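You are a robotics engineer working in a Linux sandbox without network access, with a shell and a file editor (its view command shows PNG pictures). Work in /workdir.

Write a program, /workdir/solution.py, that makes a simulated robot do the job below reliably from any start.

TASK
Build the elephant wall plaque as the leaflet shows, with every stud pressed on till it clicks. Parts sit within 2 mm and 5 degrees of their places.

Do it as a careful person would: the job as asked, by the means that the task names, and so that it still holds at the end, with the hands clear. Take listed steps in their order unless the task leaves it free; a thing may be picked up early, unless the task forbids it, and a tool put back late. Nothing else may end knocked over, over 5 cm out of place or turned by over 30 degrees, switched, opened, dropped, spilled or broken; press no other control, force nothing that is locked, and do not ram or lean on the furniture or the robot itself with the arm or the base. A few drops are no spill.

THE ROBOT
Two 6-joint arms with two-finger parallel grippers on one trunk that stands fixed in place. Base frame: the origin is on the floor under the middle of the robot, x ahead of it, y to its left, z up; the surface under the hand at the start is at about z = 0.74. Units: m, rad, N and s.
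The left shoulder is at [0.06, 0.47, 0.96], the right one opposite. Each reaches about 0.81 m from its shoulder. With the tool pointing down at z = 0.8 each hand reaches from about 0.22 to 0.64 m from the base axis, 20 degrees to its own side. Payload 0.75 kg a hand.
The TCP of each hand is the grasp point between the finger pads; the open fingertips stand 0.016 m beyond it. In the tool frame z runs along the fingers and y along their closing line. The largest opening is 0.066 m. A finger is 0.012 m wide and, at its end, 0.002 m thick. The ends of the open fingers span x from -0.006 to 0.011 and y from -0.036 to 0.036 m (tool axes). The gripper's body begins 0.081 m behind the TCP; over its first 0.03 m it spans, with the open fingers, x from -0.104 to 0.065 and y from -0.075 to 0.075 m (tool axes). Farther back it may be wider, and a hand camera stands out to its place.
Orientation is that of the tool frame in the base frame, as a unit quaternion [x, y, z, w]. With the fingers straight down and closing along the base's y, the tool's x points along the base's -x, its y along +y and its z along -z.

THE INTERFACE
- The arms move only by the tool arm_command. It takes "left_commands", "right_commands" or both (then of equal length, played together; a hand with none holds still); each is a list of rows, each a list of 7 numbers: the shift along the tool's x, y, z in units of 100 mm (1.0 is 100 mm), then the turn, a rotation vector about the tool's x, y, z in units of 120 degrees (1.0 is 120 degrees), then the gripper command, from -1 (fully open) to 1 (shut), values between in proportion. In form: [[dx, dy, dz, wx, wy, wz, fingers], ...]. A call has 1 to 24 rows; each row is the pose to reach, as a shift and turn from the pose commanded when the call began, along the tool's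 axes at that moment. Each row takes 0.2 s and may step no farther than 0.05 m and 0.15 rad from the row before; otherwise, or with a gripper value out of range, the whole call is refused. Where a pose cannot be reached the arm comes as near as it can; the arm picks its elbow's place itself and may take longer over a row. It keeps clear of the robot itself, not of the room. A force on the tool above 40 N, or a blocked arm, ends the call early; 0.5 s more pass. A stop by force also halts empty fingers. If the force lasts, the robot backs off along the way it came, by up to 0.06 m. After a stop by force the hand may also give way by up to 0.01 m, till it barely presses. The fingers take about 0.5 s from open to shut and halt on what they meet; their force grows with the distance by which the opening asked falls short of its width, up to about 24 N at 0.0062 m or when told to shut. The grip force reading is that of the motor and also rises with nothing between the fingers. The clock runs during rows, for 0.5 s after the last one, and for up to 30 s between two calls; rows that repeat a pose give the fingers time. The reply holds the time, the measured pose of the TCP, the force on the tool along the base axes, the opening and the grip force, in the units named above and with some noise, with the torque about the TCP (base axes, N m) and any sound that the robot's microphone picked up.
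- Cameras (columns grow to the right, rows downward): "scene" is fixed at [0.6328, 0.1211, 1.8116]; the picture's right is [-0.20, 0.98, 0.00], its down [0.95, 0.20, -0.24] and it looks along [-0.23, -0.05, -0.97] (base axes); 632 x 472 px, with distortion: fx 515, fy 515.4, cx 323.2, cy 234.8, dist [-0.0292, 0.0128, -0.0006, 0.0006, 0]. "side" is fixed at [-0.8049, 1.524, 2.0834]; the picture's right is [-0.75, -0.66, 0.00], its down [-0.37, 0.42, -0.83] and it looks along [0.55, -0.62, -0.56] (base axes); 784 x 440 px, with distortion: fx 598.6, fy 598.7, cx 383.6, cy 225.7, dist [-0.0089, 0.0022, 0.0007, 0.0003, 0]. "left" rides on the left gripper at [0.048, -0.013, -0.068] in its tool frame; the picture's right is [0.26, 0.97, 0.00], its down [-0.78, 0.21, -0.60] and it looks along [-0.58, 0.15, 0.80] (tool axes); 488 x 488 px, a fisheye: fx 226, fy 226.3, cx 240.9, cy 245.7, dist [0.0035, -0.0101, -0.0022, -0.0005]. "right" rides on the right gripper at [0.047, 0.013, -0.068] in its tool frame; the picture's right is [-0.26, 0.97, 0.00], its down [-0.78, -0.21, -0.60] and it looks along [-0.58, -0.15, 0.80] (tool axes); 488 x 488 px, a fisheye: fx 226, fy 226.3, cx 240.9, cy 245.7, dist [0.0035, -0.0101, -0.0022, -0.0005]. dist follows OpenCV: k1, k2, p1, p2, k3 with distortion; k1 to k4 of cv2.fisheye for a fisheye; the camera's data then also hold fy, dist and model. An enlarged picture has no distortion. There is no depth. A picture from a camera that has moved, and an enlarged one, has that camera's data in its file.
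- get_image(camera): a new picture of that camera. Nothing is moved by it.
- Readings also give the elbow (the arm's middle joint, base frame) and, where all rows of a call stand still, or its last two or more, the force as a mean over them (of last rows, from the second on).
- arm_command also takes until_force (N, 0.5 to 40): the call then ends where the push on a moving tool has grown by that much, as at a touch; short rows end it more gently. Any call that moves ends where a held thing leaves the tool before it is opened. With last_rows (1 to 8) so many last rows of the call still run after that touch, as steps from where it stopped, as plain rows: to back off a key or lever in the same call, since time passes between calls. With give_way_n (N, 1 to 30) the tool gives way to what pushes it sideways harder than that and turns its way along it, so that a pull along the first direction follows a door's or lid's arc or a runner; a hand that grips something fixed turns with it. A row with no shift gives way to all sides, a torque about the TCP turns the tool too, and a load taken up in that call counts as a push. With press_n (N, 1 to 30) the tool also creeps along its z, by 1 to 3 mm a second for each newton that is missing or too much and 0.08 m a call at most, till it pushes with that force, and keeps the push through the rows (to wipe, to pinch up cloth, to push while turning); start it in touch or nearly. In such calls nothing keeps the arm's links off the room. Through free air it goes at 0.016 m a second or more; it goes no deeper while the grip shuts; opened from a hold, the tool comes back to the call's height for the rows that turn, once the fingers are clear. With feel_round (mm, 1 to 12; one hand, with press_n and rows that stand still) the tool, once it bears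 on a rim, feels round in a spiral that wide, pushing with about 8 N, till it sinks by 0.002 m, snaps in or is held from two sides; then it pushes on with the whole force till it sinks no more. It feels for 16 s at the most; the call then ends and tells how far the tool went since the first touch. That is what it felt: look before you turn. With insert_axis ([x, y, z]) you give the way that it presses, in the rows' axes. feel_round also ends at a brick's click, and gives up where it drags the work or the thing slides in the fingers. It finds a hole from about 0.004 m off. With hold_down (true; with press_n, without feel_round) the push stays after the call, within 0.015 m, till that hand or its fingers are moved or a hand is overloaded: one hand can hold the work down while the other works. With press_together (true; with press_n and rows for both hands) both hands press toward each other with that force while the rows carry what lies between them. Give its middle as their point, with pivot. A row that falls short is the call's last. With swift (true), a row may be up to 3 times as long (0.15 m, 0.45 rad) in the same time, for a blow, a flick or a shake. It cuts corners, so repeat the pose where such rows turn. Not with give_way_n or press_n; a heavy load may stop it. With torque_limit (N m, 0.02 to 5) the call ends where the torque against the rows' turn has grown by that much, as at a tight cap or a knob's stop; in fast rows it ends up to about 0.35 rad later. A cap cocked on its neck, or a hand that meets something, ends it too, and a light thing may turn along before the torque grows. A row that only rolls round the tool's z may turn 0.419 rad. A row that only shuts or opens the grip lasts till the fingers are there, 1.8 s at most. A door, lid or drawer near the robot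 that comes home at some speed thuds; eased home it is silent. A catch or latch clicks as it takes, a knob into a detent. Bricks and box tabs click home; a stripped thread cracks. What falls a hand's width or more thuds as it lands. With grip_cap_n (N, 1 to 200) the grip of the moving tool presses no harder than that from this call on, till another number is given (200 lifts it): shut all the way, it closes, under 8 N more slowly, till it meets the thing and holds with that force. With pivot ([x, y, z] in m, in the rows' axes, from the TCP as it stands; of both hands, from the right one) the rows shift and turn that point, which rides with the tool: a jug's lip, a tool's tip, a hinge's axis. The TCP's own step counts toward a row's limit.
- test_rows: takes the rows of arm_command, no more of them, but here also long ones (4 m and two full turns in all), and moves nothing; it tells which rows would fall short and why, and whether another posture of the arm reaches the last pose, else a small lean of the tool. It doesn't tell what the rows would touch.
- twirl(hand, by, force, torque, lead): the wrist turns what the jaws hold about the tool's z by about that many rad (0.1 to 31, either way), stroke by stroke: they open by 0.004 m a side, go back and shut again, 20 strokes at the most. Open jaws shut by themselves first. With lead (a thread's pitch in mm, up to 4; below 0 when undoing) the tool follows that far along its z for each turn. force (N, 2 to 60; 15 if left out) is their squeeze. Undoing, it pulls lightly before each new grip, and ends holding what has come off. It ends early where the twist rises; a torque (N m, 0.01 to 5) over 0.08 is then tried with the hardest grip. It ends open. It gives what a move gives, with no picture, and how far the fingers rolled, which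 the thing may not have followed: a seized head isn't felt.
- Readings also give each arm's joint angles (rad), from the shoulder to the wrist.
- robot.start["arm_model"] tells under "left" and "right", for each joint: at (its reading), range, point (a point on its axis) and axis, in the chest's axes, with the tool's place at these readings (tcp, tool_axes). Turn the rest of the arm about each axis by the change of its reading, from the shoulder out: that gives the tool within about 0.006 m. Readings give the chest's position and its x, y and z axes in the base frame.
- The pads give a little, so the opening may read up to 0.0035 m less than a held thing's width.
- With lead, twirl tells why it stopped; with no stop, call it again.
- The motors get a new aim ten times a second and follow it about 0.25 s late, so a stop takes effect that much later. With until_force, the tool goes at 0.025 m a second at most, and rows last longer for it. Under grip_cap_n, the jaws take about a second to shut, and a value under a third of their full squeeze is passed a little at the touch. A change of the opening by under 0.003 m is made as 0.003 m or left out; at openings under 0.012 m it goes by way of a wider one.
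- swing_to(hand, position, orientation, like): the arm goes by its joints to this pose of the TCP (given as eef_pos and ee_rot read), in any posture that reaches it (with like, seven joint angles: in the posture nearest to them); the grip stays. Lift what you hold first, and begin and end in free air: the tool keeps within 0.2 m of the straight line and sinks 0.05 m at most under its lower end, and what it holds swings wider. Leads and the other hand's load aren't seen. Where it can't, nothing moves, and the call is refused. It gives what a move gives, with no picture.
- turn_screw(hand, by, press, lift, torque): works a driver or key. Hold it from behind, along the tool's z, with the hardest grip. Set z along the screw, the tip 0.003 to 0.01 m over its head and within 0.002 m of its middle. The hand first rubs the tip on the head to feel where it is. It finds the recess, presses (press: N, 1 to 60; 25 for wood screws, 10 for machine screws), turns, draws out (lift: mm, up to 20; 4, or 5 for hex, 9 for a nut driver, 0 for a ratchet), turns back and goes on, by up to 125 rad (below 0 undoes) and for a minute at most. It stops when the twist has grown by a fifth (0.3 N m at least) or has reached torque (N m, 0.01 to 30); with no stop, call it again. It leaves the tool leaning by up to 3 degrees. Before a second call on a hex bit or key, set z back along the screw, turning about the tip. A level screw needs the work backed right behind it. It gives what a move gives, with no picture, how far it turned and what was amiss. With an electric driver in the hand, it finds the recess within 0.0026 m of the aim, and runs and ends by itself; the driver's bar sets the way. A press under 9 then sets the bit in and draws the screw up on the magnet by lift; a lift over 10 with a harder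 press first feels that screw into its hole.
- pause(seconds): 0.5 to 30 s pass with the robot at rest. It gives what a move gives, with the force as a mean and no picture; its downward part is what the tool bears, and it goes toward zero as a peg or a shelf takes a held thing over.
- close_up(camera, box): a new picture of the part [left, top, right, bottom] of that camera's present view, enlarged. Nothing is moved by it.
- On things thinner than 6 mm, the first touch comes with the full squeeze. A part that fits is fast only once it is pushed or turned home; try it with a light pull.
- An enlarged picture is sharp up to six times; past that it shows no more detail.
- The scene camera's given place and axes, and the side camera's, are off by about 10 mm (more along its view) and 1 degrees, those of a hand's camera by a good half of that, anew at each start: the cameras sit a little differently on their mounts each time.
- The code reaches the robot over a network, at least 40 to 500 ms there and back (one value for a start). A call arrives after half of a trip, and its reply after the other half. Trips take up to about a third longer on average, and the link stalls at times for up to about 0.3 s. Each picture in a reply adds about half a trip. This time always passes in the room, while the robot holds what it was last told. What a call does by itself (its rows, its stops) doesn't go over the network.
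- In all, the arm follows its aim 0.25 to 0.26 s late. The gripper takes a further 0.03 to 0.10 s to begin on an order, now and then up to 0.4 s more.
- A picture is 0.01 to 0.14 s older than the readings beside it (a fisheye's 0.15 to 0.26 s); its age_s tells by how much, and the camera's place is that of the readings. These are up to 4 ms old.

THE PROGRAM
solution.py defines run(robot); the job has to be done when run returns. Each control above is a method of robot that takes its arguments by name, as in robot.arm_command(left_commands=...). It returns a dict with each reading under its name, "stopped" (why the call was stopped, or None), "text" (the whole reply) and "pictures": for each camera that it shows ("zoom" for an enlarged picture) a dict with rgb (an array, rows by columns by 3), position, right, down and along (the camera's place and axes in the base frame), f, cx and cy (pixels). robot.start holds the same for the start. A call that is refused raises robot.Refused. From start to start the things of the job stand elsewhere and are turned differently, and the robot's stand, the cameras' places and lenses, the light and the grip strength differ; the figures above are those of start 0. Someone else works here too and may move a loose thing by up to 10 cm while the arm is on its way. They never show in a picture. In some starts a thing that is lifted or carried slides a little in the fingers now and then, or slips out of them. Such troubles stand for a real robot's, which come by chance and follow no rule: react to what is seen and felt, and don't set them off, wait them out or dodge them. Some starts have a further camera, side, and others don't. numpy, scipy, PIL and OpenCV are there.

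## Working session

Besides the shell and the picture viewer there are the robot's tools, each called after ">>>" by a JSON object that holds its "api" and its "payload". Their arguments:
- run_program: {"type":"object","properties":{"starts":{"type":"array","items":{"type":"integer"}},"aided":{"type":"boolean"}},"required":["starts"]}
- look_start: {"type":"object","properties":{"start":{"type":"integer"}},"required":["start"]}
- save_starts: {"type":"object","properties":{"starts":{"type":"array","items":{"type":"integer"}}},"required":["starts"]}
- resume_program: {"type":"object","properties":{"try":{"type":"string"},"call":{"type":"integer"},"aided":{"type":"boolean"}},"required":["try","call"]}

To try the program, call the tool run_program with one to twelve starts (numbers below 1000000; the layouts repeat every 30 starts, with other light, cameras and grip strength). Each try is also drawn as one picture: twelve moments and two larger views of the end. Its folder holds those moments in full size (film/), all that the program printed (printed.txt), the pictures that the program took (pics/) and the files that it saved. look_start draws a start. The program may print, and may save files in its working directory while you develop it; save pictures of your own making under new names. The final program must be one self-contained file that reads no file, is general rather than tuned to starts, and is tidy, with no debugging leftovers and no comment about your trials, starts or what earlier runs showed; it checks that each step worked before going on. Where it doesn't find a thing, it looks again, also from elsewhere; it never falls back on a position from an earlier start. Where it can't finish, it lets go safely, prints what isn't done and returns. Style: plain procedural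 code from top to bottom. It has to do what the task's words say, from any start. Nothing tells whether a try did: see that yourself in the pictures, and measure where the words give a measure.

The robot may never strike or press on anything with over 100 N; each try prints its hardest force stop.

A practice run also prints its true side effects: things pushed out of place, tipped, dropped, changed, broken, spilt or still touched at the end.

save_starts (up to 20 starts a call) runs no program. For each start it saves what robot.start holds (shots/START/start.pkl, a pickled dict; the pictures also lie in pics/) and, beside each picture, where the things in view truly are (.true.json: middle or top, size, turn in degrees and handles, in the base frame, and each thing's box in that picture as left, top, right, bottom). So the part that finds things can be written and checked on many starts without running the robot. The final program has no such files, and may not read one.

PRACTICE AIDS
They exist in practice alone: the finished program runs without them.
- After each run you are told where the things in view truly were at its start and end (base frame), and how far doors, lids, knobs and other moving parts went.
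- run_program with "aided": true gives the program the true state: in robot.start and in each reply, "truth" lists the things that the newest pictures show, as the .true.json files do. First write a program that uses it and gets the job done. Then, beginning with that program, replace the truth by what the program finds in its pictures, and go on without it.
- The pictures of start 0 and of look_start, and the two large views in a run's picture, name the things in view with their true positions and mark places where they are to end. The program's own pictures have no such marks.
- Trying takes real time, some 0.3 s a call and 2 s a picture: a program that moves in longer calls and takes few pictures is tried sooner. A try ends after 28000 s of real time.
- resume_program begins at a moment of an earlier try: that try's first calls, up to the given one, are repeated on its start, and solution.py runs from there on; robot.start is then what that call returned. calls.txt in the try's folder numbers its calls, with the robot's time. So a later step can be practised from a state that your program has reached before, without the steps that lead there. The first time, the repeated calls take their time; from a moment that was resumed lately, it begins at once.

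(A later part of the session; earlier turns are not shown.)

```bash
cd /workdir; cat src/s1_models.py | cut -c1-200; cat src/s3_kin.py
```

```text
# ---------------------------------------------------------------- small geometry

def pose(rotation=np.eye(3), place=(0, 0, 0)):
    result = np.eye(4)
    result[:3, :3], result[:3, 3] = rotation, place
    return result


def twist(v):
    """The pose of a shift v[:3] and a rotation vector v[3:]."""
    return pose(Rotation.from_rotvec(v[3:6]).as_matrix(), v[:3])


def untwist(T):
    return np.r_[T[:3, 3], Rotation.from_matrix(T[:3, :3]).as_rotvec()]


def flat(x=0, y=0, z=0, yaw=0):
    return twist(np.array([x, y, z, 0, 0, yaw], float))


def yaw_of(T):
    return np.arctan2(T[1, 0], T[0, 0])


def tilt_of(T):
    return np.arccos(np.clip(T[2, 2], -1, 1))


def carry(T, points):
    return np.asarray(points, float) @ T[:3, :3].T + T[:3, 3]


def raised(T, height):
    return flat(z=height) @ T


def lifted(points, z=0.0):
    points = np.asarray(points, float)
    return np.concatenate([points, np.full(points.shape[:-1] + (1,), z)], -1)


def polygon(text):
    return np.array(text.replace(",", " ").split(), float).reshape(-1, 2)


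def circle(centre, radius, count=32):
    angles = np.arange(count) * 2 * np.pi / count
    return np.add(centre, radius * np.c_[np.cos(angles), np.sin(angles)])


def box(x0, y0, x1, y1):
    return np.array([[x0, y0], [x1, y0], [x1, y1], [x0, y1]], float)


def walk(shape, step, first=0.5):
    """Points evenly spread round a closed polygon, with the normals there."""
    edges = np.roll(shape, -1, 0) - shape
    lengths = norm(edges, axis=1)
    ends = np.cumsum(lengths)
    count = max(4, round(ends[-1] / step))
    at = (np.arange(count) + first) * ends[-1] / count
    k = np.searchsorted(ends, at)
    along = edges[k] / lengths[k, None]
    return shape[k] + along * (at - ends[k] + lengths[k])[:, None], along[:, ::-1] * [1, -1]


# ---------------------------------------------------------------- the kit

# The dark line that is printed just inside the edge of each part, and the other marks on the top faces.
BODY = polygon("""
    -86.9,17.4 -85.9,19.9 -84.3,21.7 -83,22.4 -79.7,23.6 -74.7,24.2 -64.8,24.4 -58.3,25 -34.5,28.2 -21,29.6
    -18.7,28.7 25.2,28.6 27.5,30 34.5,29.2 41.3,27.8 46.6,26.2 53.1,23.5 59.5,19.4 68.6,14.5 73.4,11.3 76,8.8
    78.2,5.6 80.8,-0.6 87.3,-22.7 87,-28 83.2,-24.3 77.8,-6.5 74.9,2.1 72,6.5 68.9,8.8 67.5,8.2 68.2,4.3
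    68.9,-1.5 69,-6.3 67.6,-18.3 64.3,-15.7 61.3,-14 58,-12.9 53.5,-12.8 49,-14.3 45.5,-16.8 43,-20 41.3,-24.6
    33.3,-24.6 31.3,-20.6 28.6,-17.7 25,-15.7 20.1,-14.6 16.4,-15 11.5,-17.1 8.1,-20.3 5.6,-24.9 -8.3,-25.1
    -10.8,-20.4 -13.9,-17.2 -19,-14.9 -23.4,-14.6 -27.3,-15.5 -30.9,-17.4 -33.9,-20.4 -36.4,-25.6 -46,-25.6
    -48.6,-20.5 -52.4,-16.9 -58.5,-14.5 -62.6,-14.7 -65.6,-15.5 -69,-17.5 -72.2,-20.6 -77.6,-17.4 -81.3,-14.3
    -83.7,-10.6 -85.3,-6.9 -86.6,-0.7 -87.4,13.8""")
LEG = polygon("""
    -10.8,27.7 -9.7,31.1 -7.8,33.6 -5.1,35.7 -1.7,36.8 1.6,36.8 5.1,35.7 7.8,33.6 9.6,31.3 10.8,27.9 10.9,24.3
    9.9,-13 10.9,-36 -13.9,-36 -13.9,-31.2 -10,-24.2 -8.9,-8.3 -10.9,25.7""")
TRUNK = polygon("""
    -40.5,27 -36.5,34.4 -32.6,38.4 -29.5,39.8 -25.2,39.4 -21,37.2 -18.1,34.6 -15.4,31.2 -13.4,27.7 -12.2,23.7
    -11.2,9.6 -9.7,-4.9 -8.8,-8.9 -6.1,-13.5 -3.3,-16.6 0.4,-19 6.2,-14.6 13.5,-7 20.4,3.7 23.4,6.7 27.4,8.3
    30.5,8.5 34.4,7.5 37.4,5.1 39.3,2.6 40.4,-1.7 39.7,-6.5 33.9,-18 30.4,-24 25.8,-29.8 20.7,-33.7 14.7,-36.9
    9.4,-38.9 3.3,-39.9 -3.4,-39.2 -9.5,-36.2 -14.4,-32.2 -18.3,-27.6 -20.9,-23.7 -23.4,-18.5 -25,-12.7
    -25.6,-6.6 -25.8,12.1 -25.2,21.8 -25.8,24.8 -28.5,28.7 -33.3,23.9 -35.4,22.7 -37.6,22.7 -39.8,24.3""")
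HOWDAH = polygon("""
    -21.9,-25.4 -21.9,-3.1 -24.4,-1.1 -23.7,2 -21.3,5.6 -18.6,8.6 -15.2,11.8 -9.4,16.2 -3.1,19.2 -3.4,22.5
    -2.4,24.1 0,25.1 2.4,24.1 3.4,22.5 3.1,19.2 9.4,16.2 15.2,11.8 18.6,8.6 21.3,5.6 23.7,2 24.4,-1.1 21.9,-3.1
    21.9,-25.4""")
HOWDAH_DOTS = polygon("""
    -19.2,-3.5 -19.2,-12.3 -19.2,-16.8 -19.2,-21.3 -16.1,-22.6 -11.6,-22.6 -7.2,-22.6 -2.8,-22.6 1.7,-22.6
    6.1,-22.6 10.6,-22.6 15,-22.6 19.3,-22.4 19.3,-18 19.2,-13.5 19.2,-4.6 20.6,-0.6 19.9,2.8 17,6.3 13.8,9.3
    10.4,12.2 6.7,14.5 2.6,16.4 -1.6,17 -5.6,15.1 -9.4,12.8 -12.9,10.1 -16.2,7.1 -19.2,3.8 -21.5,0.1""")
HEAD = polygon("""
    -28.4,6.6 -27.4,12.3 -26.5,16 -24.6,20.1 -22.8,22.3 -20.9,24 -17.4,26.2 -13.5,27.6 -8.9,28.8 -1.4,29.2
    7,28.1 12.1,26.2 16,24.1 18.9,21.4 22.1,17.2 24.1,13.7 25.8,9.7 27.4,4.7 28.1,0.8 28.5,-4.4 28.2,-9.8
    27.1,-14.7 25.5,-18.3 22.8,-21.1 18.9,-23.5 14.6,-25.3 10.1,-26.7 2.3,-28.6 -3.4,-29.1 -9.3,-28.9
    -13.1,-27.7 -16,-25.9 -18.9,-23.2 -22.4,-18.3 -25.6,-12 -27.4,-5.9 -28.5,1.4""")
TUSK = polygon("""
    -23.6,-15.1 -22.6,-14.6 -11.6,-18.8 -2.4,-19.4 -1,-20.5 -1,-22.5 -2.1,-24.7 -4,-25.9 -7.5,-25.9 -12.2,-24.8
    -14.9,-23.5 -19.6,-19.7""")
CAP = polygon("""
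    -23.6,20.8 -15.6,24.8 -5.9,28.1 1.8,28.5 4.6,27.9 6.4,26.4 5.9,25 3,22.8 -0.3,21 -4.9,19.3 -12.3,18.6
    -21.7,19.2""")
CLOTH = polygon("""
    -29.7,-17.3 -27.2,18.7 -26.3,20.1 -24.6,20.9 24.6,20.9 26.3,20.1 27.2,18.7 29.7,-17.3 29.4,-19.2 28.1,-20.6
    26.2,-21 -26.2,-21 -28.1,-20.6 -29.4,-19.2""")
CLOTH_BAND = polygon("-27.4,-18.7 -24.9,18.6 24.9,18.6 27.4,-18.7")
CLOTH_FLOWER = polygon("""
    0,16 -1.9,15.4 -3.8,13.5 -6.2,13 -7.6,11.9 -8.3,10 -7.7,6.9 -8.3,4.4 -7.9,2.6 -6.9,1.3 -3.7,0.3 -2.3,-1.2
    0,-2.2 2.3,-1.2 3.7,0.3 6.9,1.3 7.9,2.6 8.3,4.4 7.7,6.9 8.3,10 7.6,11.9 6.2,13 3.8,13.5 1.9,15.4""")
EAR = polygon("""
    -18.8,6.3 -18.5,10.6 -18,13.6 -16.6,17.1 -15,19.9 -12.2,23.1 -9.5,25.2 -6.1,26.4 -3.5,26.5 -0.4,26.3
    4.4,25.2 7.3,24.1 9.8,22.7 12.5,20.1 15,16.8 17,12.5 18.4,7.5 18.8,2.6 18.2,-2.6 16.1,-10.3 14.1,-14.8
    11.6,-18.1 8.1,-21.9 3.2,-25.5 0.1,-26.5 -2.6,-26.2 -5.4,-24.5 -8.5,-21.7 -11.9,-17.7 -14,-14.2 -15.5,-11.3
    -16.8,-7.6 -18.3,-1.3""")
EAR_LINE = polygon("""
    -16,6.2 -15.7,10 -15.2,13.1 -13.6,16.8 -12.1,19 -10.1,21.2 -7,23.2 -5.3,23.5 0,23.3 5,21.9 8.3,20.1
    10.6,17.8 12.5,15.4 15.1,9.5 15.7,6.4 16,2.5 15.2,-2.5 14.1,-7.1 11.5,-13.4 9.5,-16.4 6.7,-19.1 3.3,-21.9
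    1.4,-23 0,-23.5 -1.8,-23.3 -3.8,-22 -6.3,-19.8 -10.2,-15.4 -13.1,-9.5 -14.3,-6.1 -15.4,-1.3""")
PETAL = polygon("0,6 1.4,6.7 3.6,8.7 5.1,12.7 4.4,14 2.7,15.7 0,17 -2.7,15.7 -4.4,14 -5.1,12.7 -3.6,8.7 -1.4,6.7")

ORANGE, RED, YELLOW, PINK = (175, 87, 45), (145, 50, 43), (185, 147, 30), (165, 69, 93)
WHITE, INK, TEAL, GREEN, WOOD = (195, 195, 195), (45, 28, 22), (45, 110, 105), (42, 97, 58), (135, 110, 78)
BRASS, BLACK = (150, 112, 42), (30, 30, 30)
THICK = 10.0        # of every flat part
RIM = 0.9           # from the dark line to the edge


def part(colour, line, holes, bore, marks=()):
    """A mark is (colour, polygon, width of its stroke or 0 if it is filled)."""
    marks = list(marks) + [(INK, line, 0.55)] + [(INK, circle(hole, bore), 0) for hole in holes]
    points, outward = walk(line if cv2.contourArea(line.astype(np.float32), True) > 0 else line[::-1], 2.0)
    edge = points + RIM * outward
    return {"colour": colour, "line": line, "holes": np.array(holes), "marks": marks, "step": 1.0, "grain": 0.05,
            "edge": edge, "thick": THICK, "rims": np.array([lifted(edge), lifted(edge, -THICK)]),
            "outward": lifted(outward)}


def stud(colour, radius, thick, bevel, inlay=0):
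    """A round stud with a bevelled top, which may bear a disc of another colour."""
    round_ = circle((0, 0), 1, 48)
    rims = np.array([lifted(round_ * (radius - bevel)), lifted(round_ * radius, -bevel), lifted(round_ * radius, -thick)])
    outward, rings = lifted(round_), list(rims)
    if inlay:
        rings.append(lifted(round_ * inlay))
        rims = np.concatenate([rims, np.tile(rings[-1], (3, 1, 1))], 1)
        outward = np.vstack([outward, -outward])
    return {"colour": colour, "edge": round_ * radius, "thick": thick, "rims": rims, "outward": outward,
            "sites": np.vstack(rings), "normals": np.tile(lifted(round_), (len(rings), 1)),
            "holes": np.zeros((1, 2)), "radius": radius, "inlay": inlay}


def plaque():
    corners = ((140, 96), (-140, 96), (-140, -96), (140, -96))
    band = np.vstack([circle(corner, 4)[np.arange(8 * k, 8 * k + 9) % 32] for k, corner in enumerate(corners)])
    dots, across = walk(np.roll(band, -9, 0), 7.0227, first=0.931)
    marks = [(RED, band, 3.3), (GREEN, box(-70.2, -91.3, 136, -89.1), 0)]
    for centre in ((118, 74), (-118, -74)):
        shapes = [(TEAL, carry(flat(*centre, 0, k * np.pi / 4), lifted(PETAL))[:, :2]) for k in range(8)]
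        for colour, shape in shapes + [(YELLOW, circle(centre, 5))]:
            marks += [(colour, shape, 0), (INK, shape, 0.45)]
    return {"colour": WHITE, "around": WOOD, "line": box(-148, -104, 148, 104), "marks": marks, "step": 3.0,
            "edge": box(-148, -104, 148, 104), "grain": 0.1, "dots": (dots, across[:, ::-1] * [1, -1])}


KIT = {
    "plaque": plaque(),
    "body": part(ORANGE, BODY, [(-74.23, 17.13), (-73.24, -2.83), (-16.32, -0.94), (21.64, -1.01)], 3.3,
                 [(INK, circle((86.4, -28.6), 5.2), 0)]),
    "leg": part(ORANGE, LEG, [(0, 26), (0, -18)], 3.3),
    "trunk": part(ORANGE, TRUNK, [(-16.38, -12.28), (29.57, -0.36)], 3.3),
    "howdah": part(RED, HOWDAH, [(0, -0.5), (0, -17.5)], 3.25,
                   [(YELLOW, circle(dot, 0.85), 0) for dot in HOWDAH_DOTS] + [(YELLOW, box(-21.6, -10.2, 21.6, -8.65), 0)]),
    "head": part(ORANGE, HEAD, [(-13.45, 9.22), (16.54, 7.22), (17.56, -12.73)], 3.43,
                 [(RED, CAP, 0), (WHITE, TUSK, 0), (INK, TUSK, 0.5),
                  (WHITE, circle((-13.5, 9.2), 8.5), 0), (INK, circle((-13.5, 9.2), 8.5), 0.5)]),
    "cloth": part(YELLOW, CLOTH, [(-19, -7), (19, -7)], 3.37,
                  [(RED, CLOTH_BAND, 2.0), (GREEN, CLOTH_FLOWER, 0), (YELLOW, circle((0, 6.93), 3.8), 0),
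                   (RED, circle((0, 6.93), 2.6), 0)]),
    "ear": part(PINK, EAR, [(-5.08, 10.38), (-4.1, -9.6)], 3.5, [(WHITE, EAR_LINE, 0.5)]),
    "yellow stud": stud(YELLOW, 10.0, 10.7, 1.22, 3.45),
    "mirror stud": stud(BRASS, 8.03, 10.7, 1.22, 5.76),
    "black stud": stud(BLACK, 6.5, 10.7, 1.22),
    "pin": stud(WOOD, 2.95, 17, 1.0),
}


# The plaque's pins: x, y and height.
PINS = {
    "trunk": (-114, 14, 16.6), "eye": (-68, 26, 26.8), "upper neck": (-38, 24, 37), "lower neck": (-37, 4, 29.4),
    "front back": (20, 6, 26.8), "rear back": (58, 6, 26.8), "roof": (39, 64, 16.6), "seat": (39, 47, 9),
    "hip 1": (-24, -22, 9), "hip 2": (14, -22, 9), "hip 3": (56, -22, 9), "hip 4": (92, -20, 9),
    "foot 1": (-30.88, -65.46, 16.6), "foot 2": (12.46, -65.97, 16.6),
    "foot 3": (57.54, -65.97, 16.6), "foot 4": (99.64, -63.33, 16.6),
}
LAYER = 10.1

# The leaflet's steps in their order: the kind of thing, the layers below it and the pins for its holes.
STEPS = (
    [("body", 0, ["upper neck", "lower neck", "front back", "rear back"])]
    + [("leg", 0, [f"hip {k}", f"foot {k}"]) for k in (1, 2, 3, 4)]
    + [("howdah", 0, ["roof", "seat"]), ("trunk", 0, ["trunk", "eye"])]
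    + [("cloth", 1, ["front back", "rear back"]), ("head", 1, ["eye", "upper neck", "lower neck"])]
    + [("ear", 2, ["upper neck", "lower neck"])]
    + [("yellow stud", 1, [f"foot {k}"]) for k in (1, 2, 3, 4)]
    + [("mirror stud", 1, ["trunk"]), ("mirror stud", 3, ["upper neck"]), ("mirror stud", 1, ["roof"])]
    + [("mirror stud", 2, ["front back"]), ("mirror stud", 2, ["rear back"]), ("black stud", 2, ["eye"])]
)


def place_of(kind, layers, pins):
    """The pose on the plaque that puts a thing's holes over these pins."""
    holes, spots = KIT[kind]["holes"] @ [1, 1j], np.array([PINS[pin][:2] for pin in pins]) @ [1, 1j]
    yaw = np.angle(np.vdot(holes - holes.mean(), spots - spots.mean()))
    middle = spots.mean() - holes.mean() * np.exp(1j * yaw)
    return flat(middle.real, middle.imag, layers * LAYER + KIT[kind]["thick"] + 0.5 * ("radius" in KIT[kind]), yaw)


# ---------------------------------------------------------------- the arms' geometry

JOINTS = [0, 1, 3, 4, 5, 6]             # the third of the seven readings is no joint
DOWN = np.diag([-1.0, 1.0, -1.0])       # the tool pointing down, its camera toward the robot
TIP = np.array([1.5, 0, 16])            # midway between the fingers' ends, in the tool frame
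WRIST = np.array([0, 0, -200])
STIFFNESS = np.array([43, 265, 227, 10.4, 37, 10.4]) * 1000     # of the joints, in N mm a radian
STRETCH = 592                           # the farthest the wrist goes from the shoulder
BEND = 0.3                              # the least it is bent


def read_chain(start, hand):
    """An arm's joints and tool as the robot tells them."""
    model = start["arm_model"][hand]
    chest = pose(np.array(start["chest axes"]).T, 1000 * np.array(start["chest position"]))
    axes = np.array(model["axis"])[JOINTS] @ chest[:3, :3].T
    tool = pose(Rotation.from_matrix(np.array(model["tool_axes"]).T).as_matrix(), 1000 * np.array(model["tcp"]))
    return {"at": np.array(model["at"])[JOINTS], "range": np.array(model["range"])[JOINTS],
            "points": carry(chest, 1000 * np.array(model["point"])[JOINTS]),
            "axes": axes / norm(axes, axis=1)[:, None], "tool": chest @ tool}


def read_tool(reply, hand):
    return pose(Rotation.from_quat(reply[hand + "_ee_rot"]).as_matrix(), 1000 * np.array(reply[hand + "_eef_pos"]))


def read_camera(picture):
    axes = np.array([picture["right"], picture["down"], picture["along"]]).T
    return pose(Rotation.from_matrix(axes).as_matrix(), 1000 * np.array(picture["position"]))


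def forward(chain, q):
    """The tool's pose at joint angles q, and the 6 x 6 Jacobian of its shift and turn."""
    T, points, axes = np.eye(4), np.zeros((6, 3)), np.zeros((6, 3))
    for k in range(6):
        points[k], axes[k] = carry(T, chain["points"][k]), T[:3, :3] @ chain["axes"][k]
        turn = cv2.Rodrigues(chain["axes"][k] * (q[k] - chain["at"][k]))[0]
        T = T @ pose(turn, chain["points"][k] - turn @ chain["points"][k])
    T = T @ chain["tool"]
    return T, np.vstack([np.cross(axes, T[:3, 3] - points).T, axes.T])


def gap(T, goal):
    """The shift and the turn, both along the base's axes, that lead from T to goal."""
    return np.r_[goal[:3, 3] - T[:3, 3], Rotation.from_matrix(goal[:3, :3] @ T[:3, :3].T).as_rotvec()]


def solve(chain, goal, q):
    """The joint angles near q that bring the tool to goal."""
    for _ in range(20):
        T, jacobian = forward(chain, q)
        step = np.linalg.solve(jacobian.T @ jacobian + 1e-5 * np.eye(6), jacobian.T @ gap(T, goal))
        q = q + step / max(1, np.abs(step).max() / 0.3)
        if np.abs(step).max() < 1e-5:
            break
    return q


def stretch(chain, T):
    return norm(carry(T, WRIST) - chain["points"][1])


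def drawn_in(chain, T, limit=STRETCH):
    """The pose, shifted level toward the shoulder if the wrist would be farther from it than limit."""
    out = carry(T, WRIST) - chain["points"][1]
    share = min(1, np.sqrt(max(limit ** 2 - out[2] ** 2, 1)) / norm(out[:2]))
    return flat(*(share - 1) * out[:2]) @ T


def wrist_bends(chain, poses):
    """For poses of the tool: the forearm's direction, the elbow's axis and how far the wrist bends down about it."""
    out = poses[:, :3, :3] @ WRIST + poses[:, :3, 3] - chain["points"][1]
    bearing = np.arctan2(out[:, 1], out[:, 0])
    slope = np.arctan2(out[:, 2], norm(out[:, :2], axis=1)) - np.arccos(np.minimum(norm(out, axis=1), 600) / 606)
    forearm = np.c_[np.cos(bearing) * np.cos(slope), np.sin(bearing) * np.cos(slope), np.sin(slope)]
    hinge, along = np.c_[-np.sin(bearing), np.cos(bearing), 0 * bearing], poses[:, :3, 2]
    return forearm, hinge, np.arctan2((np.cross(forearm, along) * hinge).sum(1), (forearm * along).sum(1))


def kept_bent(chain, T):
    """The pose, tipped inward where the wrist would be so straight that it might flip over."""
    _, hinge, bend = wrist_bends(chain, T[None])
    return pose(cv2.Rodrigues(hinge[0] * max(0, BEND - bend[0]))[0] @ T[:3, :3], T[:3, 3])


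def upper_arm(out):
    """The shoulder's angle that puts the wrist at out from it, with the elbow up."""
    rise = np.arctan2(out[..., 2], norm(out[..., :2], axis=-1))
    return np.pi / 2 - 0.197 - rise - np.arccos(np.minimum(norm(out, axis=-1), 600) / 606)


def posture(chain, goal):
    """The joint angles for a pose, elbow up and wrist bent down."""
    out = carry(goal, WRIST) - chain["points"][1]
    bearing, sign = np.arctan2(out[1], out[0]), np.sign(chain["axes"][0, 2])
    shoulder, elbow = upper_arm(out), 2 * np.arccos(min(norm(out), 600) / 606) + 0.197
    roll = bearing - np.arctan2(-goal[0, 1], goal[1, 1])
    q = solve(chain, goal, np.array([sign * bearing, shoulder, elbow, 0, np.pi - shoulder - elbow, sign * roll]))
    return np.r_[q[:5], (q[5] + np.pi) % (2 * np.pi) - np.pi]


def line(chain, q, goal):
    """Joint angles along a straight line to goal.  The tool turns about the vertical, so its load stays level."""
    start, change = forward(chain, q)[0], posture(chain, kept_bent(chain, goal)) - q
    turn = goal[:3, :3] @ start[:3, :3].T
    spin = np.arctan2(turn[1, 0] - turn[0, 1], turn[0, 0] + turn[1, 1])
    spin += 2 * np.pi * np.round((np.sign(chain["axes"][0, 2]) * (change[0] - change[5]) - spin) / (2 * np.pi))
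    lean = Rotation.from_matrix(flat(yaw=-spin)[:3, :3] @ turn).as_rotvec()
    shift = goal[:3, 3] - start[:3, 3]
    count = int(max(np.hypot(spin, norm(lean)) / 0.11, norm(shift) / 25)) + 1
    path = []
    for share in np.arange(1, count + 1) / count:
        rotation = flat(yaw=share * spin)[:3, :3] @ cv2.Rodrigues(share * lean)[0] @ start[:3, :3]
        T = kept_bent(chain, pose(rotation, start[:3, 3] + share * shift))
        q = solve(chain, drawn_in(chain, T, STRETCH + 6), q)
        path.append(q)
    return path


def leaning(place, yaw=0, lean=0):
    """The tool at a place, turned by yaw.  A lean above 0 points it outward and lowers the camera's side."""
    return flat(*place, yaw) @ twist(np.array([0, 0, 0, 0, -lean, 0])) @ pose(DOWN)
```

```bash
cd /workdir; cat src/s2_vision.py; cat dev/dbg.py dev/mk.sh dev/full.py dev/mkr.sh dev/rest.py dev/w.sh; ls runs; df -h /workdir
```

```text
# ---------------------------------------------------------------- measuring in pictures

BLURS = 0.1 * 2 ** (np.arange(14) / 2)      # the blurs (mm) at which a model's profiles are kept
SPACINGS = 0.05 + 0.5 * BLURS               # the spacing of a profile's samples at each blur
HALF = 6                                    # a profile has this many samples to each side
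WINDOW = np.hanning(2 * HALF + 5)[2:-2] / np.hanning(2 * HALF + 5)[2:-2].sum()


def project(picture, points):
    """Pixels of points given in the camera's frame."""
    x, y, z = np.moveaxis(points, -1, 0)
    k = picture.get("dist")
    if picture.get("model") == "fisheye":
        r = np.hypot(x, y) + 1e-9
        t = np.arctan2(r, z)
        scale = t * (1 + k[0] * t ** 2 + k[1] * t ** 4 + k[2] * t ** 6 + k[3] * t ** 8) / r
        scale = np.where(t < 1.3, scale, 1e3)
    else:
        scale = 1 / np.maximum(z, 1e-3)
        if k is not None:
            r2 = np.minimum((x * x + y * y) * scale ** 2, 1.5)
            scale = scale * (1 + k[0] * r2 + k[1] * r2 ** 2)
    pixels = np.stack([x * scale * picture["f"] + picture["cx"],
                       y * scale * picture.get("fy", picture["f"]) + picture["cy"]], -1)
    return np.clip(pixels - 0.25 * (picture.get("model") == "fisheye"), -9999, 9999)


def within(picture, pixels, margin=2):
    height, width = picture["rgb"].shape[:2]
    inside = (pixels > margin).all(-1) & (pixels[..., 0] < width - 1 - margin) & (pixels[..., 1] < height - 1 - margin)
    if picture.get("model") == "fisheye":
        inside &= norm(pixels - [width / 2, height / 2], axis=-1) < 0.485 * width
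    return inside


def sample(image, pixels):
    return cv2.remap(image, pixels.astype(np.float32), None, cv2.INTER_CUBIC, borderMode=cv2.BORDER_REPLICATE)


def blurred(picture, blur):
    if blur not in picture:
        picture[blur] = cv2.GaussianBlur(picture["rgb"].astype(np.float32), (0, 0), blur)
    return picture[blur]


def prepare(model):
    """Paints a model and keeps, for sites along all its marks, the colour profile across the mark."""
    grain, low = model["grain"], model["line"].min(0) - 30
    width, height = np.ceil((np.ptp(model["line"], axis=0) + 60) / grain).astype(int)
    canvas = np.full((height, width, 3), model.get("around", model["colour"]), np.uint8)
    dots, lengthwise = model.get("dots", (np.zeros((0, 2)), np.zeros((0, 2))))
    for colour, shape, stroke in ([(model["colour"], model["line"], 0)] + model["marks"]
                                  + [(YELLOW, circle(dot, 1.0), 0) for dot in dots]):
        corners = [np.round((shape - low) / grain * 16).astype(np.int32)]
        if stroke:
            cv2.polylines(canvas, corners, True, colour, round(stroke / grain) - 1, cv2.LINE_8, 4)
        else:
            cv2.fillPoly(canvas, corners, colour, cv2.LINE_8, 4)
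    sites, normals = [], []
    for colour, shape, stroke in model["marks"]:
        points, across = walk(shape, model["step"])
        for side in ((-0.5, 0.5) if stroke > 1 else (0,)):
            sites.append(points + side * stroke * across)
            normals.append(across)
    sites, first = np.unique(np.vstack(sites), axis=0, return_index=True)
    normals = np.vstack([np.vstack(normals)[first], lengthwise, lengthwise])
    repeating = np.arange(len(normals)) >= len(sites)
    sites = np.vstack([sites, dots - lengthwise, dots + lengthwise])
    profiles, channels = [], []
    for blur, step in zip(BLURS, SPACINGS):
        while blur > 3 * grain:
            canvas, grain = cv2.pyrDown(canvas), 2 * grain
        offsets = np.arange(-HALF, HALF + 1) * step
        image = cv2.GaussianBlur(canvas, (0, 0), 0.95 * blur / grain)
        cuts = sample(image, (sites[:, None] + offsets[:, None] * normals[:, None] - low) / grain).astype(float)
        cuts -= np.einsum("nlc,l->nc", cuts, WINDOW)[:, None]
        channels.append(np.einsum("nlc,l->nc", cuts ** 2, WINDOW).argmax(1))
        profiles.append(cuts[np.arange(len(sites)), :, channels[-1]])
    model.update(sites=lifted(sites), normals=lifted(normals), repeating=repeating,
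                 profiles=np.array(profiles), channels=np.array(channels))


def match(model, picture, T, blur, reach):
    """Slides each site's profile along its normal.  T is the model's pose in the camera's frame."""
    sites, normals = model["sites"], model["normals"]
    pixels, size = pixel_sizes(picture, T, sites, normals)
    level = np.round(2 * np.log2(np.maximum(size, 1e-3) * np.hypot(blur, 1.0) / BLURS[0])).astype(int)
    aliased = model["repeating"] & ((reach > 4) | (level > 6))
    use = np.flatnonzero(within(picture, pixels, 5) & (level < len(BLURS)) & ~aliased)
    level = np.maximum(level[use], 0)
    template = model["profiles"][level, use]
    contrast = np.sqrt(template ** 2 @ WINDOW)
    keep = contrast > 4
    use, level, template, contrast = use[keep], level[keep], template[keep], contrast[keep]
    if len(use) < 8:
        return None
    sites, normals, step = sites[use], normals[use], SPACINGS[level]
    offsets = np.arange(-HALF - reach, HALF + reach + 1) * step[:, None]
    pixels = project(picture, carry(T, sites[:, None] + offsets[..., None] * normals[:, None]))
    cuts = sample(blurred(picture, blur), pixels)[np.arange(len(use)), :, model["channels"][level, use]]
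    cuts = np.lib.stride_tricks.sliding_window_view(cuts, 2 * HALF + 1, axis=1)
    spread = np.maximum(cuts ** 2 @ WINDOW - (cuts @ WINDOW) ** 2, 0) + (0.12 * contrast[:, None]) ** 2 + 1
    scores = np.einsum("nkl,nl->nk", cuts, template * WINDOW) / np.sqrt(spread) / contrast[:, None]
    scores *= within(picture, pixels[:, HALF:-HALF], 4)
    return {"use": use, "scores": scores, "step": step, "size": size[use], "slopes": slopes(T, sites, normals)}


def likeness(picture, colour):
    """How well each pixel has this hue, from 0 (grey, or another hue) to 1.  For black: how dark it is."""
    if colour not in picture:
        rgb = blurred(picture, 0.5) + 1
        if colour == BLACK:
            like = 1.25 - rgb.max(-1) / np.percentile(rgb.max(-1), 70) * 1.25
        else:
            hue = np.divide(colour, sum(colour))
            like = 1 - norm(rgb / rgb.sum(-1, keepdims=True) - hue, axis=-1) / norm(hue - 1 / 3)
        picture[colour] = np.clip(like, 0, 1).astype(np.float32)
    return picture[colour]


def match_outline(model, picture, T, blur, reach):
    """Seeks the edge of a thing's colour: at its top or at its foot, whichever the camera sees outermost."""
    eye, rims, normals = inv(T)[:3, 3], model["rims"], model["outward"]
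    seen = (rims - eye) * eye[2] / (eye[2] - rims[..., 2:])
    sites = rims[(seen * normals).sum(-1).argmax(0), np.arange(len(normals))]
    pixels, size = pixel_sizes(picture, T, sites, normals)
    use = np.flatnonzero(within(picture, pixels, 5) & (size < 5))
    if len(use) < 8:
        return None
    sites, normals, size = sites[use], normals[use], size[use]
    step = np.maximum(size, 0.15) * blur / 2
    offsets = np.arange(-3 - reach, 4 + reach) * step[:, None]
    pixels = project(picture, carry(T, sites[:, None] + offsets[..., None] * normals[:, None]))
    cuts = sample(likeness(picture, model["colour"]), pixels)
    fall = np.lib.stride_tricks.sliding_window_view(cuts, 7, axis=1) @ np.array([2, 3, 2, 0, -2, -3, -2]) / 7
    scores = np.tanh(3.5 * fall) * within(picture, pixels[:, 3:-3], 4)
    return {"use": use, "scores": scores, "step": step, "size": size, "slopes": slopes(T, sites, normals)}


def match_rings(model, picture, T, blur, reach):
    """Seeks a stud's rings as steps of any colour: its sides mirror what is round it."""
    sites, normals, eye = model["sites"], model["normals"], inv(T)[:3, 3]
    pixels, size = pixel_sizes(picture, T, sites, normals)
    facing = ((eye - sites) * normals).sum(1) / (eye[2] - sites[:, 2])
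    use = np.flatnonzero(within(picture, pixels, 5) & (size < 1) & (facing > np.where(sites[:, 2] < -5, 0.06, -0.7)))
    if len(use) < 8:
        return None
    sites, normals, step = sites[use], normals[use], size[use] * blur / 2
    offsets = np.arange(-3 - reach, 4 + reach) * step[:, None]
    pixels = project(picture, carry(T, sites[:, None] + offsets[..., None] * normals[:, None]))
    cuts = np.sqrt(np.maximum(sample(blurred(picture, blur), pixels), 0) + 8)
    fall = norm(np.lib.stride_tricks.sliding_window_view(cuts, 7, axis=1) @ np.array([1, 2, 2, 0, -2, -2, -1]) / 5, axis=-1)
    scores = fall / (fall + 0.06) * within(picture, pixels[:, 3:-3], 4)
    return {"use": use, "scores": scores, "step": step, "size": size[use], "slopes": slopes(T, sites, normals)}


def pixel_sizes(picture, T, sites, normals):
    """The sites' pixels, and how many mm along each normal a pixel spans."""
    pixels = project(picture, carry(T, sites))
    across = project(picture, carry(T, sites + 0.1 * normals)) - pixels
    along = project(picture, carry(T, sites + 0.1 * np.cross(normals, (0, 0, 1)))) - pixels
    return pixels, 0.1 * norm(along, axis=1) / (np.abs(across[:, 0] * along[:, 1] - across[:, 1] * along[:, 0]) + 1e-9)


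def slopes(T, sites, normals):
    """How far each site seems to move along its normal for a small twist of the model."""
    rays = sites - inv(T)[:3, 3]
    pull = normals.copy()
    pull[:, 2] = -(normals * rays).sum(1) / rays[:, 2]
    return np.c_[pull, np.cross(sites, pull)]


def peaks(found, nearness):
    """The offset (mm) and the score of each site's best match, near ones preferred."""
    scores = found["scores"]
    reach = scores.shape[1] // 2
    left, middle, right = scores[:, :-2], scores[:, 1:-1], scores[:, 2:]
    merit = np.where((middle >= left) & (middle >= right), middle, -1) - nearness * np.abs(np.arange(1 - reach, reach))
    rows, best = np.arange(len(scores)), merit.argmax(1)
    a, b, c = left[rows, best], middle[rows, best], right[rows, best]
    offset = best + 1 - reach + np.clip(0.5 * (a - c) / np.minimum(a - 2 * b + c, -1e-6), -0.5, 0.5)
    return offset * found["step"], np.where(merit[rows, best] > -1, b, 0)


def refine(model, pictures, T, stages, prior=None, matcher=match):
    """Fits a model's pose to a picture, or to a list of them.  A stage is (blur, reach).

    prior is (pose, the spread of each part of a twist from it).  The result has the pose T, the number
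    and share of the sites that agree with it, and its covariance."""
    pictures = pictures if isinstance(pictures, list) else [pictures]
    fit = {"T": T, "count": 0, "share": 0.0, "cov": np.eye(6) * 1e4}
    for blur, reach in stages:
        found = [f for f in (matcher(model, picture, inv(picture["pose"]) @ T, blur, reach) for picture in pictures) if f]
        if not found:
            return dict(fit, count=0, share=0.0)
        offset, score = np.hstack([peaks(f, 0.15 / reach) for f in found])
        unit = np.concatenate([np.maximum(f["size"] * np.hypot(blur, 1), 0.12) for f in found])
        rows, offset = np.vstack([f["slopes"] for f in found]) / unit[:, None], offset / unit
        trust = np.clip((score - 0.55) / 0.35, 0, 1)
        stiff = 1 / np.square(prior[1] if prior else (50, 50, 50, 0.3, 0.3, 0.3))
        home = untwist(inv(T) @ prior[0]) if prior else np.zeros(6)
        change = np.zeros(6)
        for scale in np.geomspace(0.4 * reach, 0.35, 8):
            weight = trust / (1 + ((offset - rows @ change) / scale) ** 2 / 2) ** 2
            normal = rows.T @ (rows * weight[:, None]) + np.diag(stiff)
            change = np.linalg.solve(normal, rows.T @ (weight * offset) + stiff * home)
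        T = T @ twist(change)
        good = (np.abs(offset - rows @ change) < 0.8) & (score > 0.7)
        fit = {"T": T, "count": int(good.sum()), "share": good.mean(), "cov": inv(normal)}
        fit["good"] = np.concatenate([f["use"] for f in found])[good]  #D
    return fit


def most(fits):
    return max(fits, key=lambda fit: fit["count"])


# ---- debugging aids (stripped from the final build)
import pickle, time, resource
np.set_printoptions(precision=2, suppress=True, linewidth=200)
TRACE, LOG, DBG, SNAPS, RECENT, BEGUN = [], [], [], {}, [], time.time()
LIMIT = 6000
def dbg(*a):
    DBG.append("[%d] " % len(LOG) + " ".join(str(x) for x in a))
def slim(p):
    return {k: v for k, v in p.items() if isinstance(k, str) and k != "rgb"}
class Spy:
    def __init__(s, robot): s.robot = robot; s.start = robot.start; s.Refused = robot.Refused
    def __getattr__(s, name):
        def f(**k):
            if time.time() - BEGUN > LIMIT: raise KeyboardInterrupt("time limit")
            r = getattr(s.robot, name)(**k)
            LOG.append({"name": name, "args": k, "reply": {a: b for a, b in r.items() if a not in ("pictures", "text")}, "pics": dict(r.get("pictures") or {}),
                        "plaque": WORK["plaque"], "q": {h: (a["q"], a.get("aim")) for h, a in ARMS.items()}})
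            if LOG[-1]["pics"]: RECENT.append(LOG[-1])
            while len(RECENT) > 4:
                e = RECENT.pop(0); e["pics"] = {c: slim(p) for c, p in e["pics"].items()}
            if len(LOG) % 50 == 0:
                dbg("TIME %.0f cpu %.0f mem %d" % (time.time() - BEGUN, time.process_time(), resource.getrusage(0).ru_maxrss // 1024))
                open("dbg.txt", "w").write("\n".join(DBG) + "\n")
            return r
        return f
def dump(robot):
    for e in RECENT: e["pics"] = {c: slim(p) for c, p in e["pics"].items()}
    arms = {h: dict(a, lens=slim(a["lens"])) for h, a in ARMS.items()}
    dbg("TIME %.0f cpu %.0f mem %d" % (time.time() - BEGUN, time.process_time(), resource.getrusage(0).ru_maxrss // 1024))
    pickle.dump({"log": LOG, "arms": arms, "work": WORK, "snaps": SNAPS}, open("log.pkl", "wb"))
    open("dbg.txt", "w").write("\n".join(DBG) + "\n")
def deg(T):
    v = untwist(T); v[3:] = np.degrees(v[3:]); return v.round(1)
def snapshot():
    SNAPS[len(LOG)] = pickle.dumps(({h: dict(a, lens=slim(a["lens"])) for h, a in ARMS.items()}, WORK))
def restore(text):
    import base64
    arms, work = pickle.loads(base64.b64decode(text)); ARMS.update(arms); WORK.update(work)
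    for m in KIT.values():
        if "marks" in m: prepare(m)
#!/bin/sh
# mk.sh exp.py : experiment on top of src (without s9)
cd /workdir; cat src/s[0-9]*.py dev/dbg.py dev/$1 > solution.py; python -m py_compile solution.py
job = run
def run(robot):
    robot = Spy(robot)
    try:
        job(robot)
    except BaseException as e:
        import traceback; print(traceback.format_exc()[-400:])
    finally:
        dump(robot)
#!/bin/sh
# mkr.sh exp.py run call : experiment resumed from a snapshot
cd /workdir; cat src/s[0-9]*.py dev/dbg.py > solution.py
python - <<F >> solution.py
import pickle,base64
print("SNAP = %r" % base64.b64encode(pickle.load(open("runs/$2/log.pkl","rb"))["snaps"][$3]).decode())
F
cat dev/$1 >> solution.py; python -m py_compile solution.py
def run(robot):
    robot = Spy(robot)
    try:
        restore(SNAP)
        del STEPS[20:]
        build(robot)
    except BaseException as e:
        import traceback; print(traceback.format_exc()[-600:])
    finally:
        dump(robot)
#!/bin/sh
# w.sh run from to [m]: log window
if [ -n "$4" ]; then P="TIME\|plaque [0-9]"; else P="TIME\|plaque [0-9]\|measure"; fi
grep -v "$P" /workdir/runs/$1/dbg.txt | awk -F'[][]' "\$2>=$2 && \$2<=$3" | cut -c1-${W:-210}
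002_start13
003_start0
004_start0
005_start0
006_start0
007_start0
007_start13
007_start17
008_start0
009_start0
009_start13
010_start0
011_start0
011_start13
012_start0
013_start0
014_start0
015_start0
015_start13
015_start17
016_start0
016_start1
016_start2
016_start3
016_start4
016_start5
017_start0
017_start1
018_start0
018_start1
019_start1
020_start0
020_start13
020_start2
020_start4
021_start0
021_start13
021_start2
022_start0
023_start1
023_start13
023_start3
023_start5
024_start16
024_start17
024_start18
024_start4
024_start5
024_start6
024_start7
024_start8
025_start4
026_start4
027_start6
028_start14
028_start19
028_start9
Filesystem      Size  Used Avail Use% Mounted on
/dev/vda        252G  5.2G   76G   7% /
```

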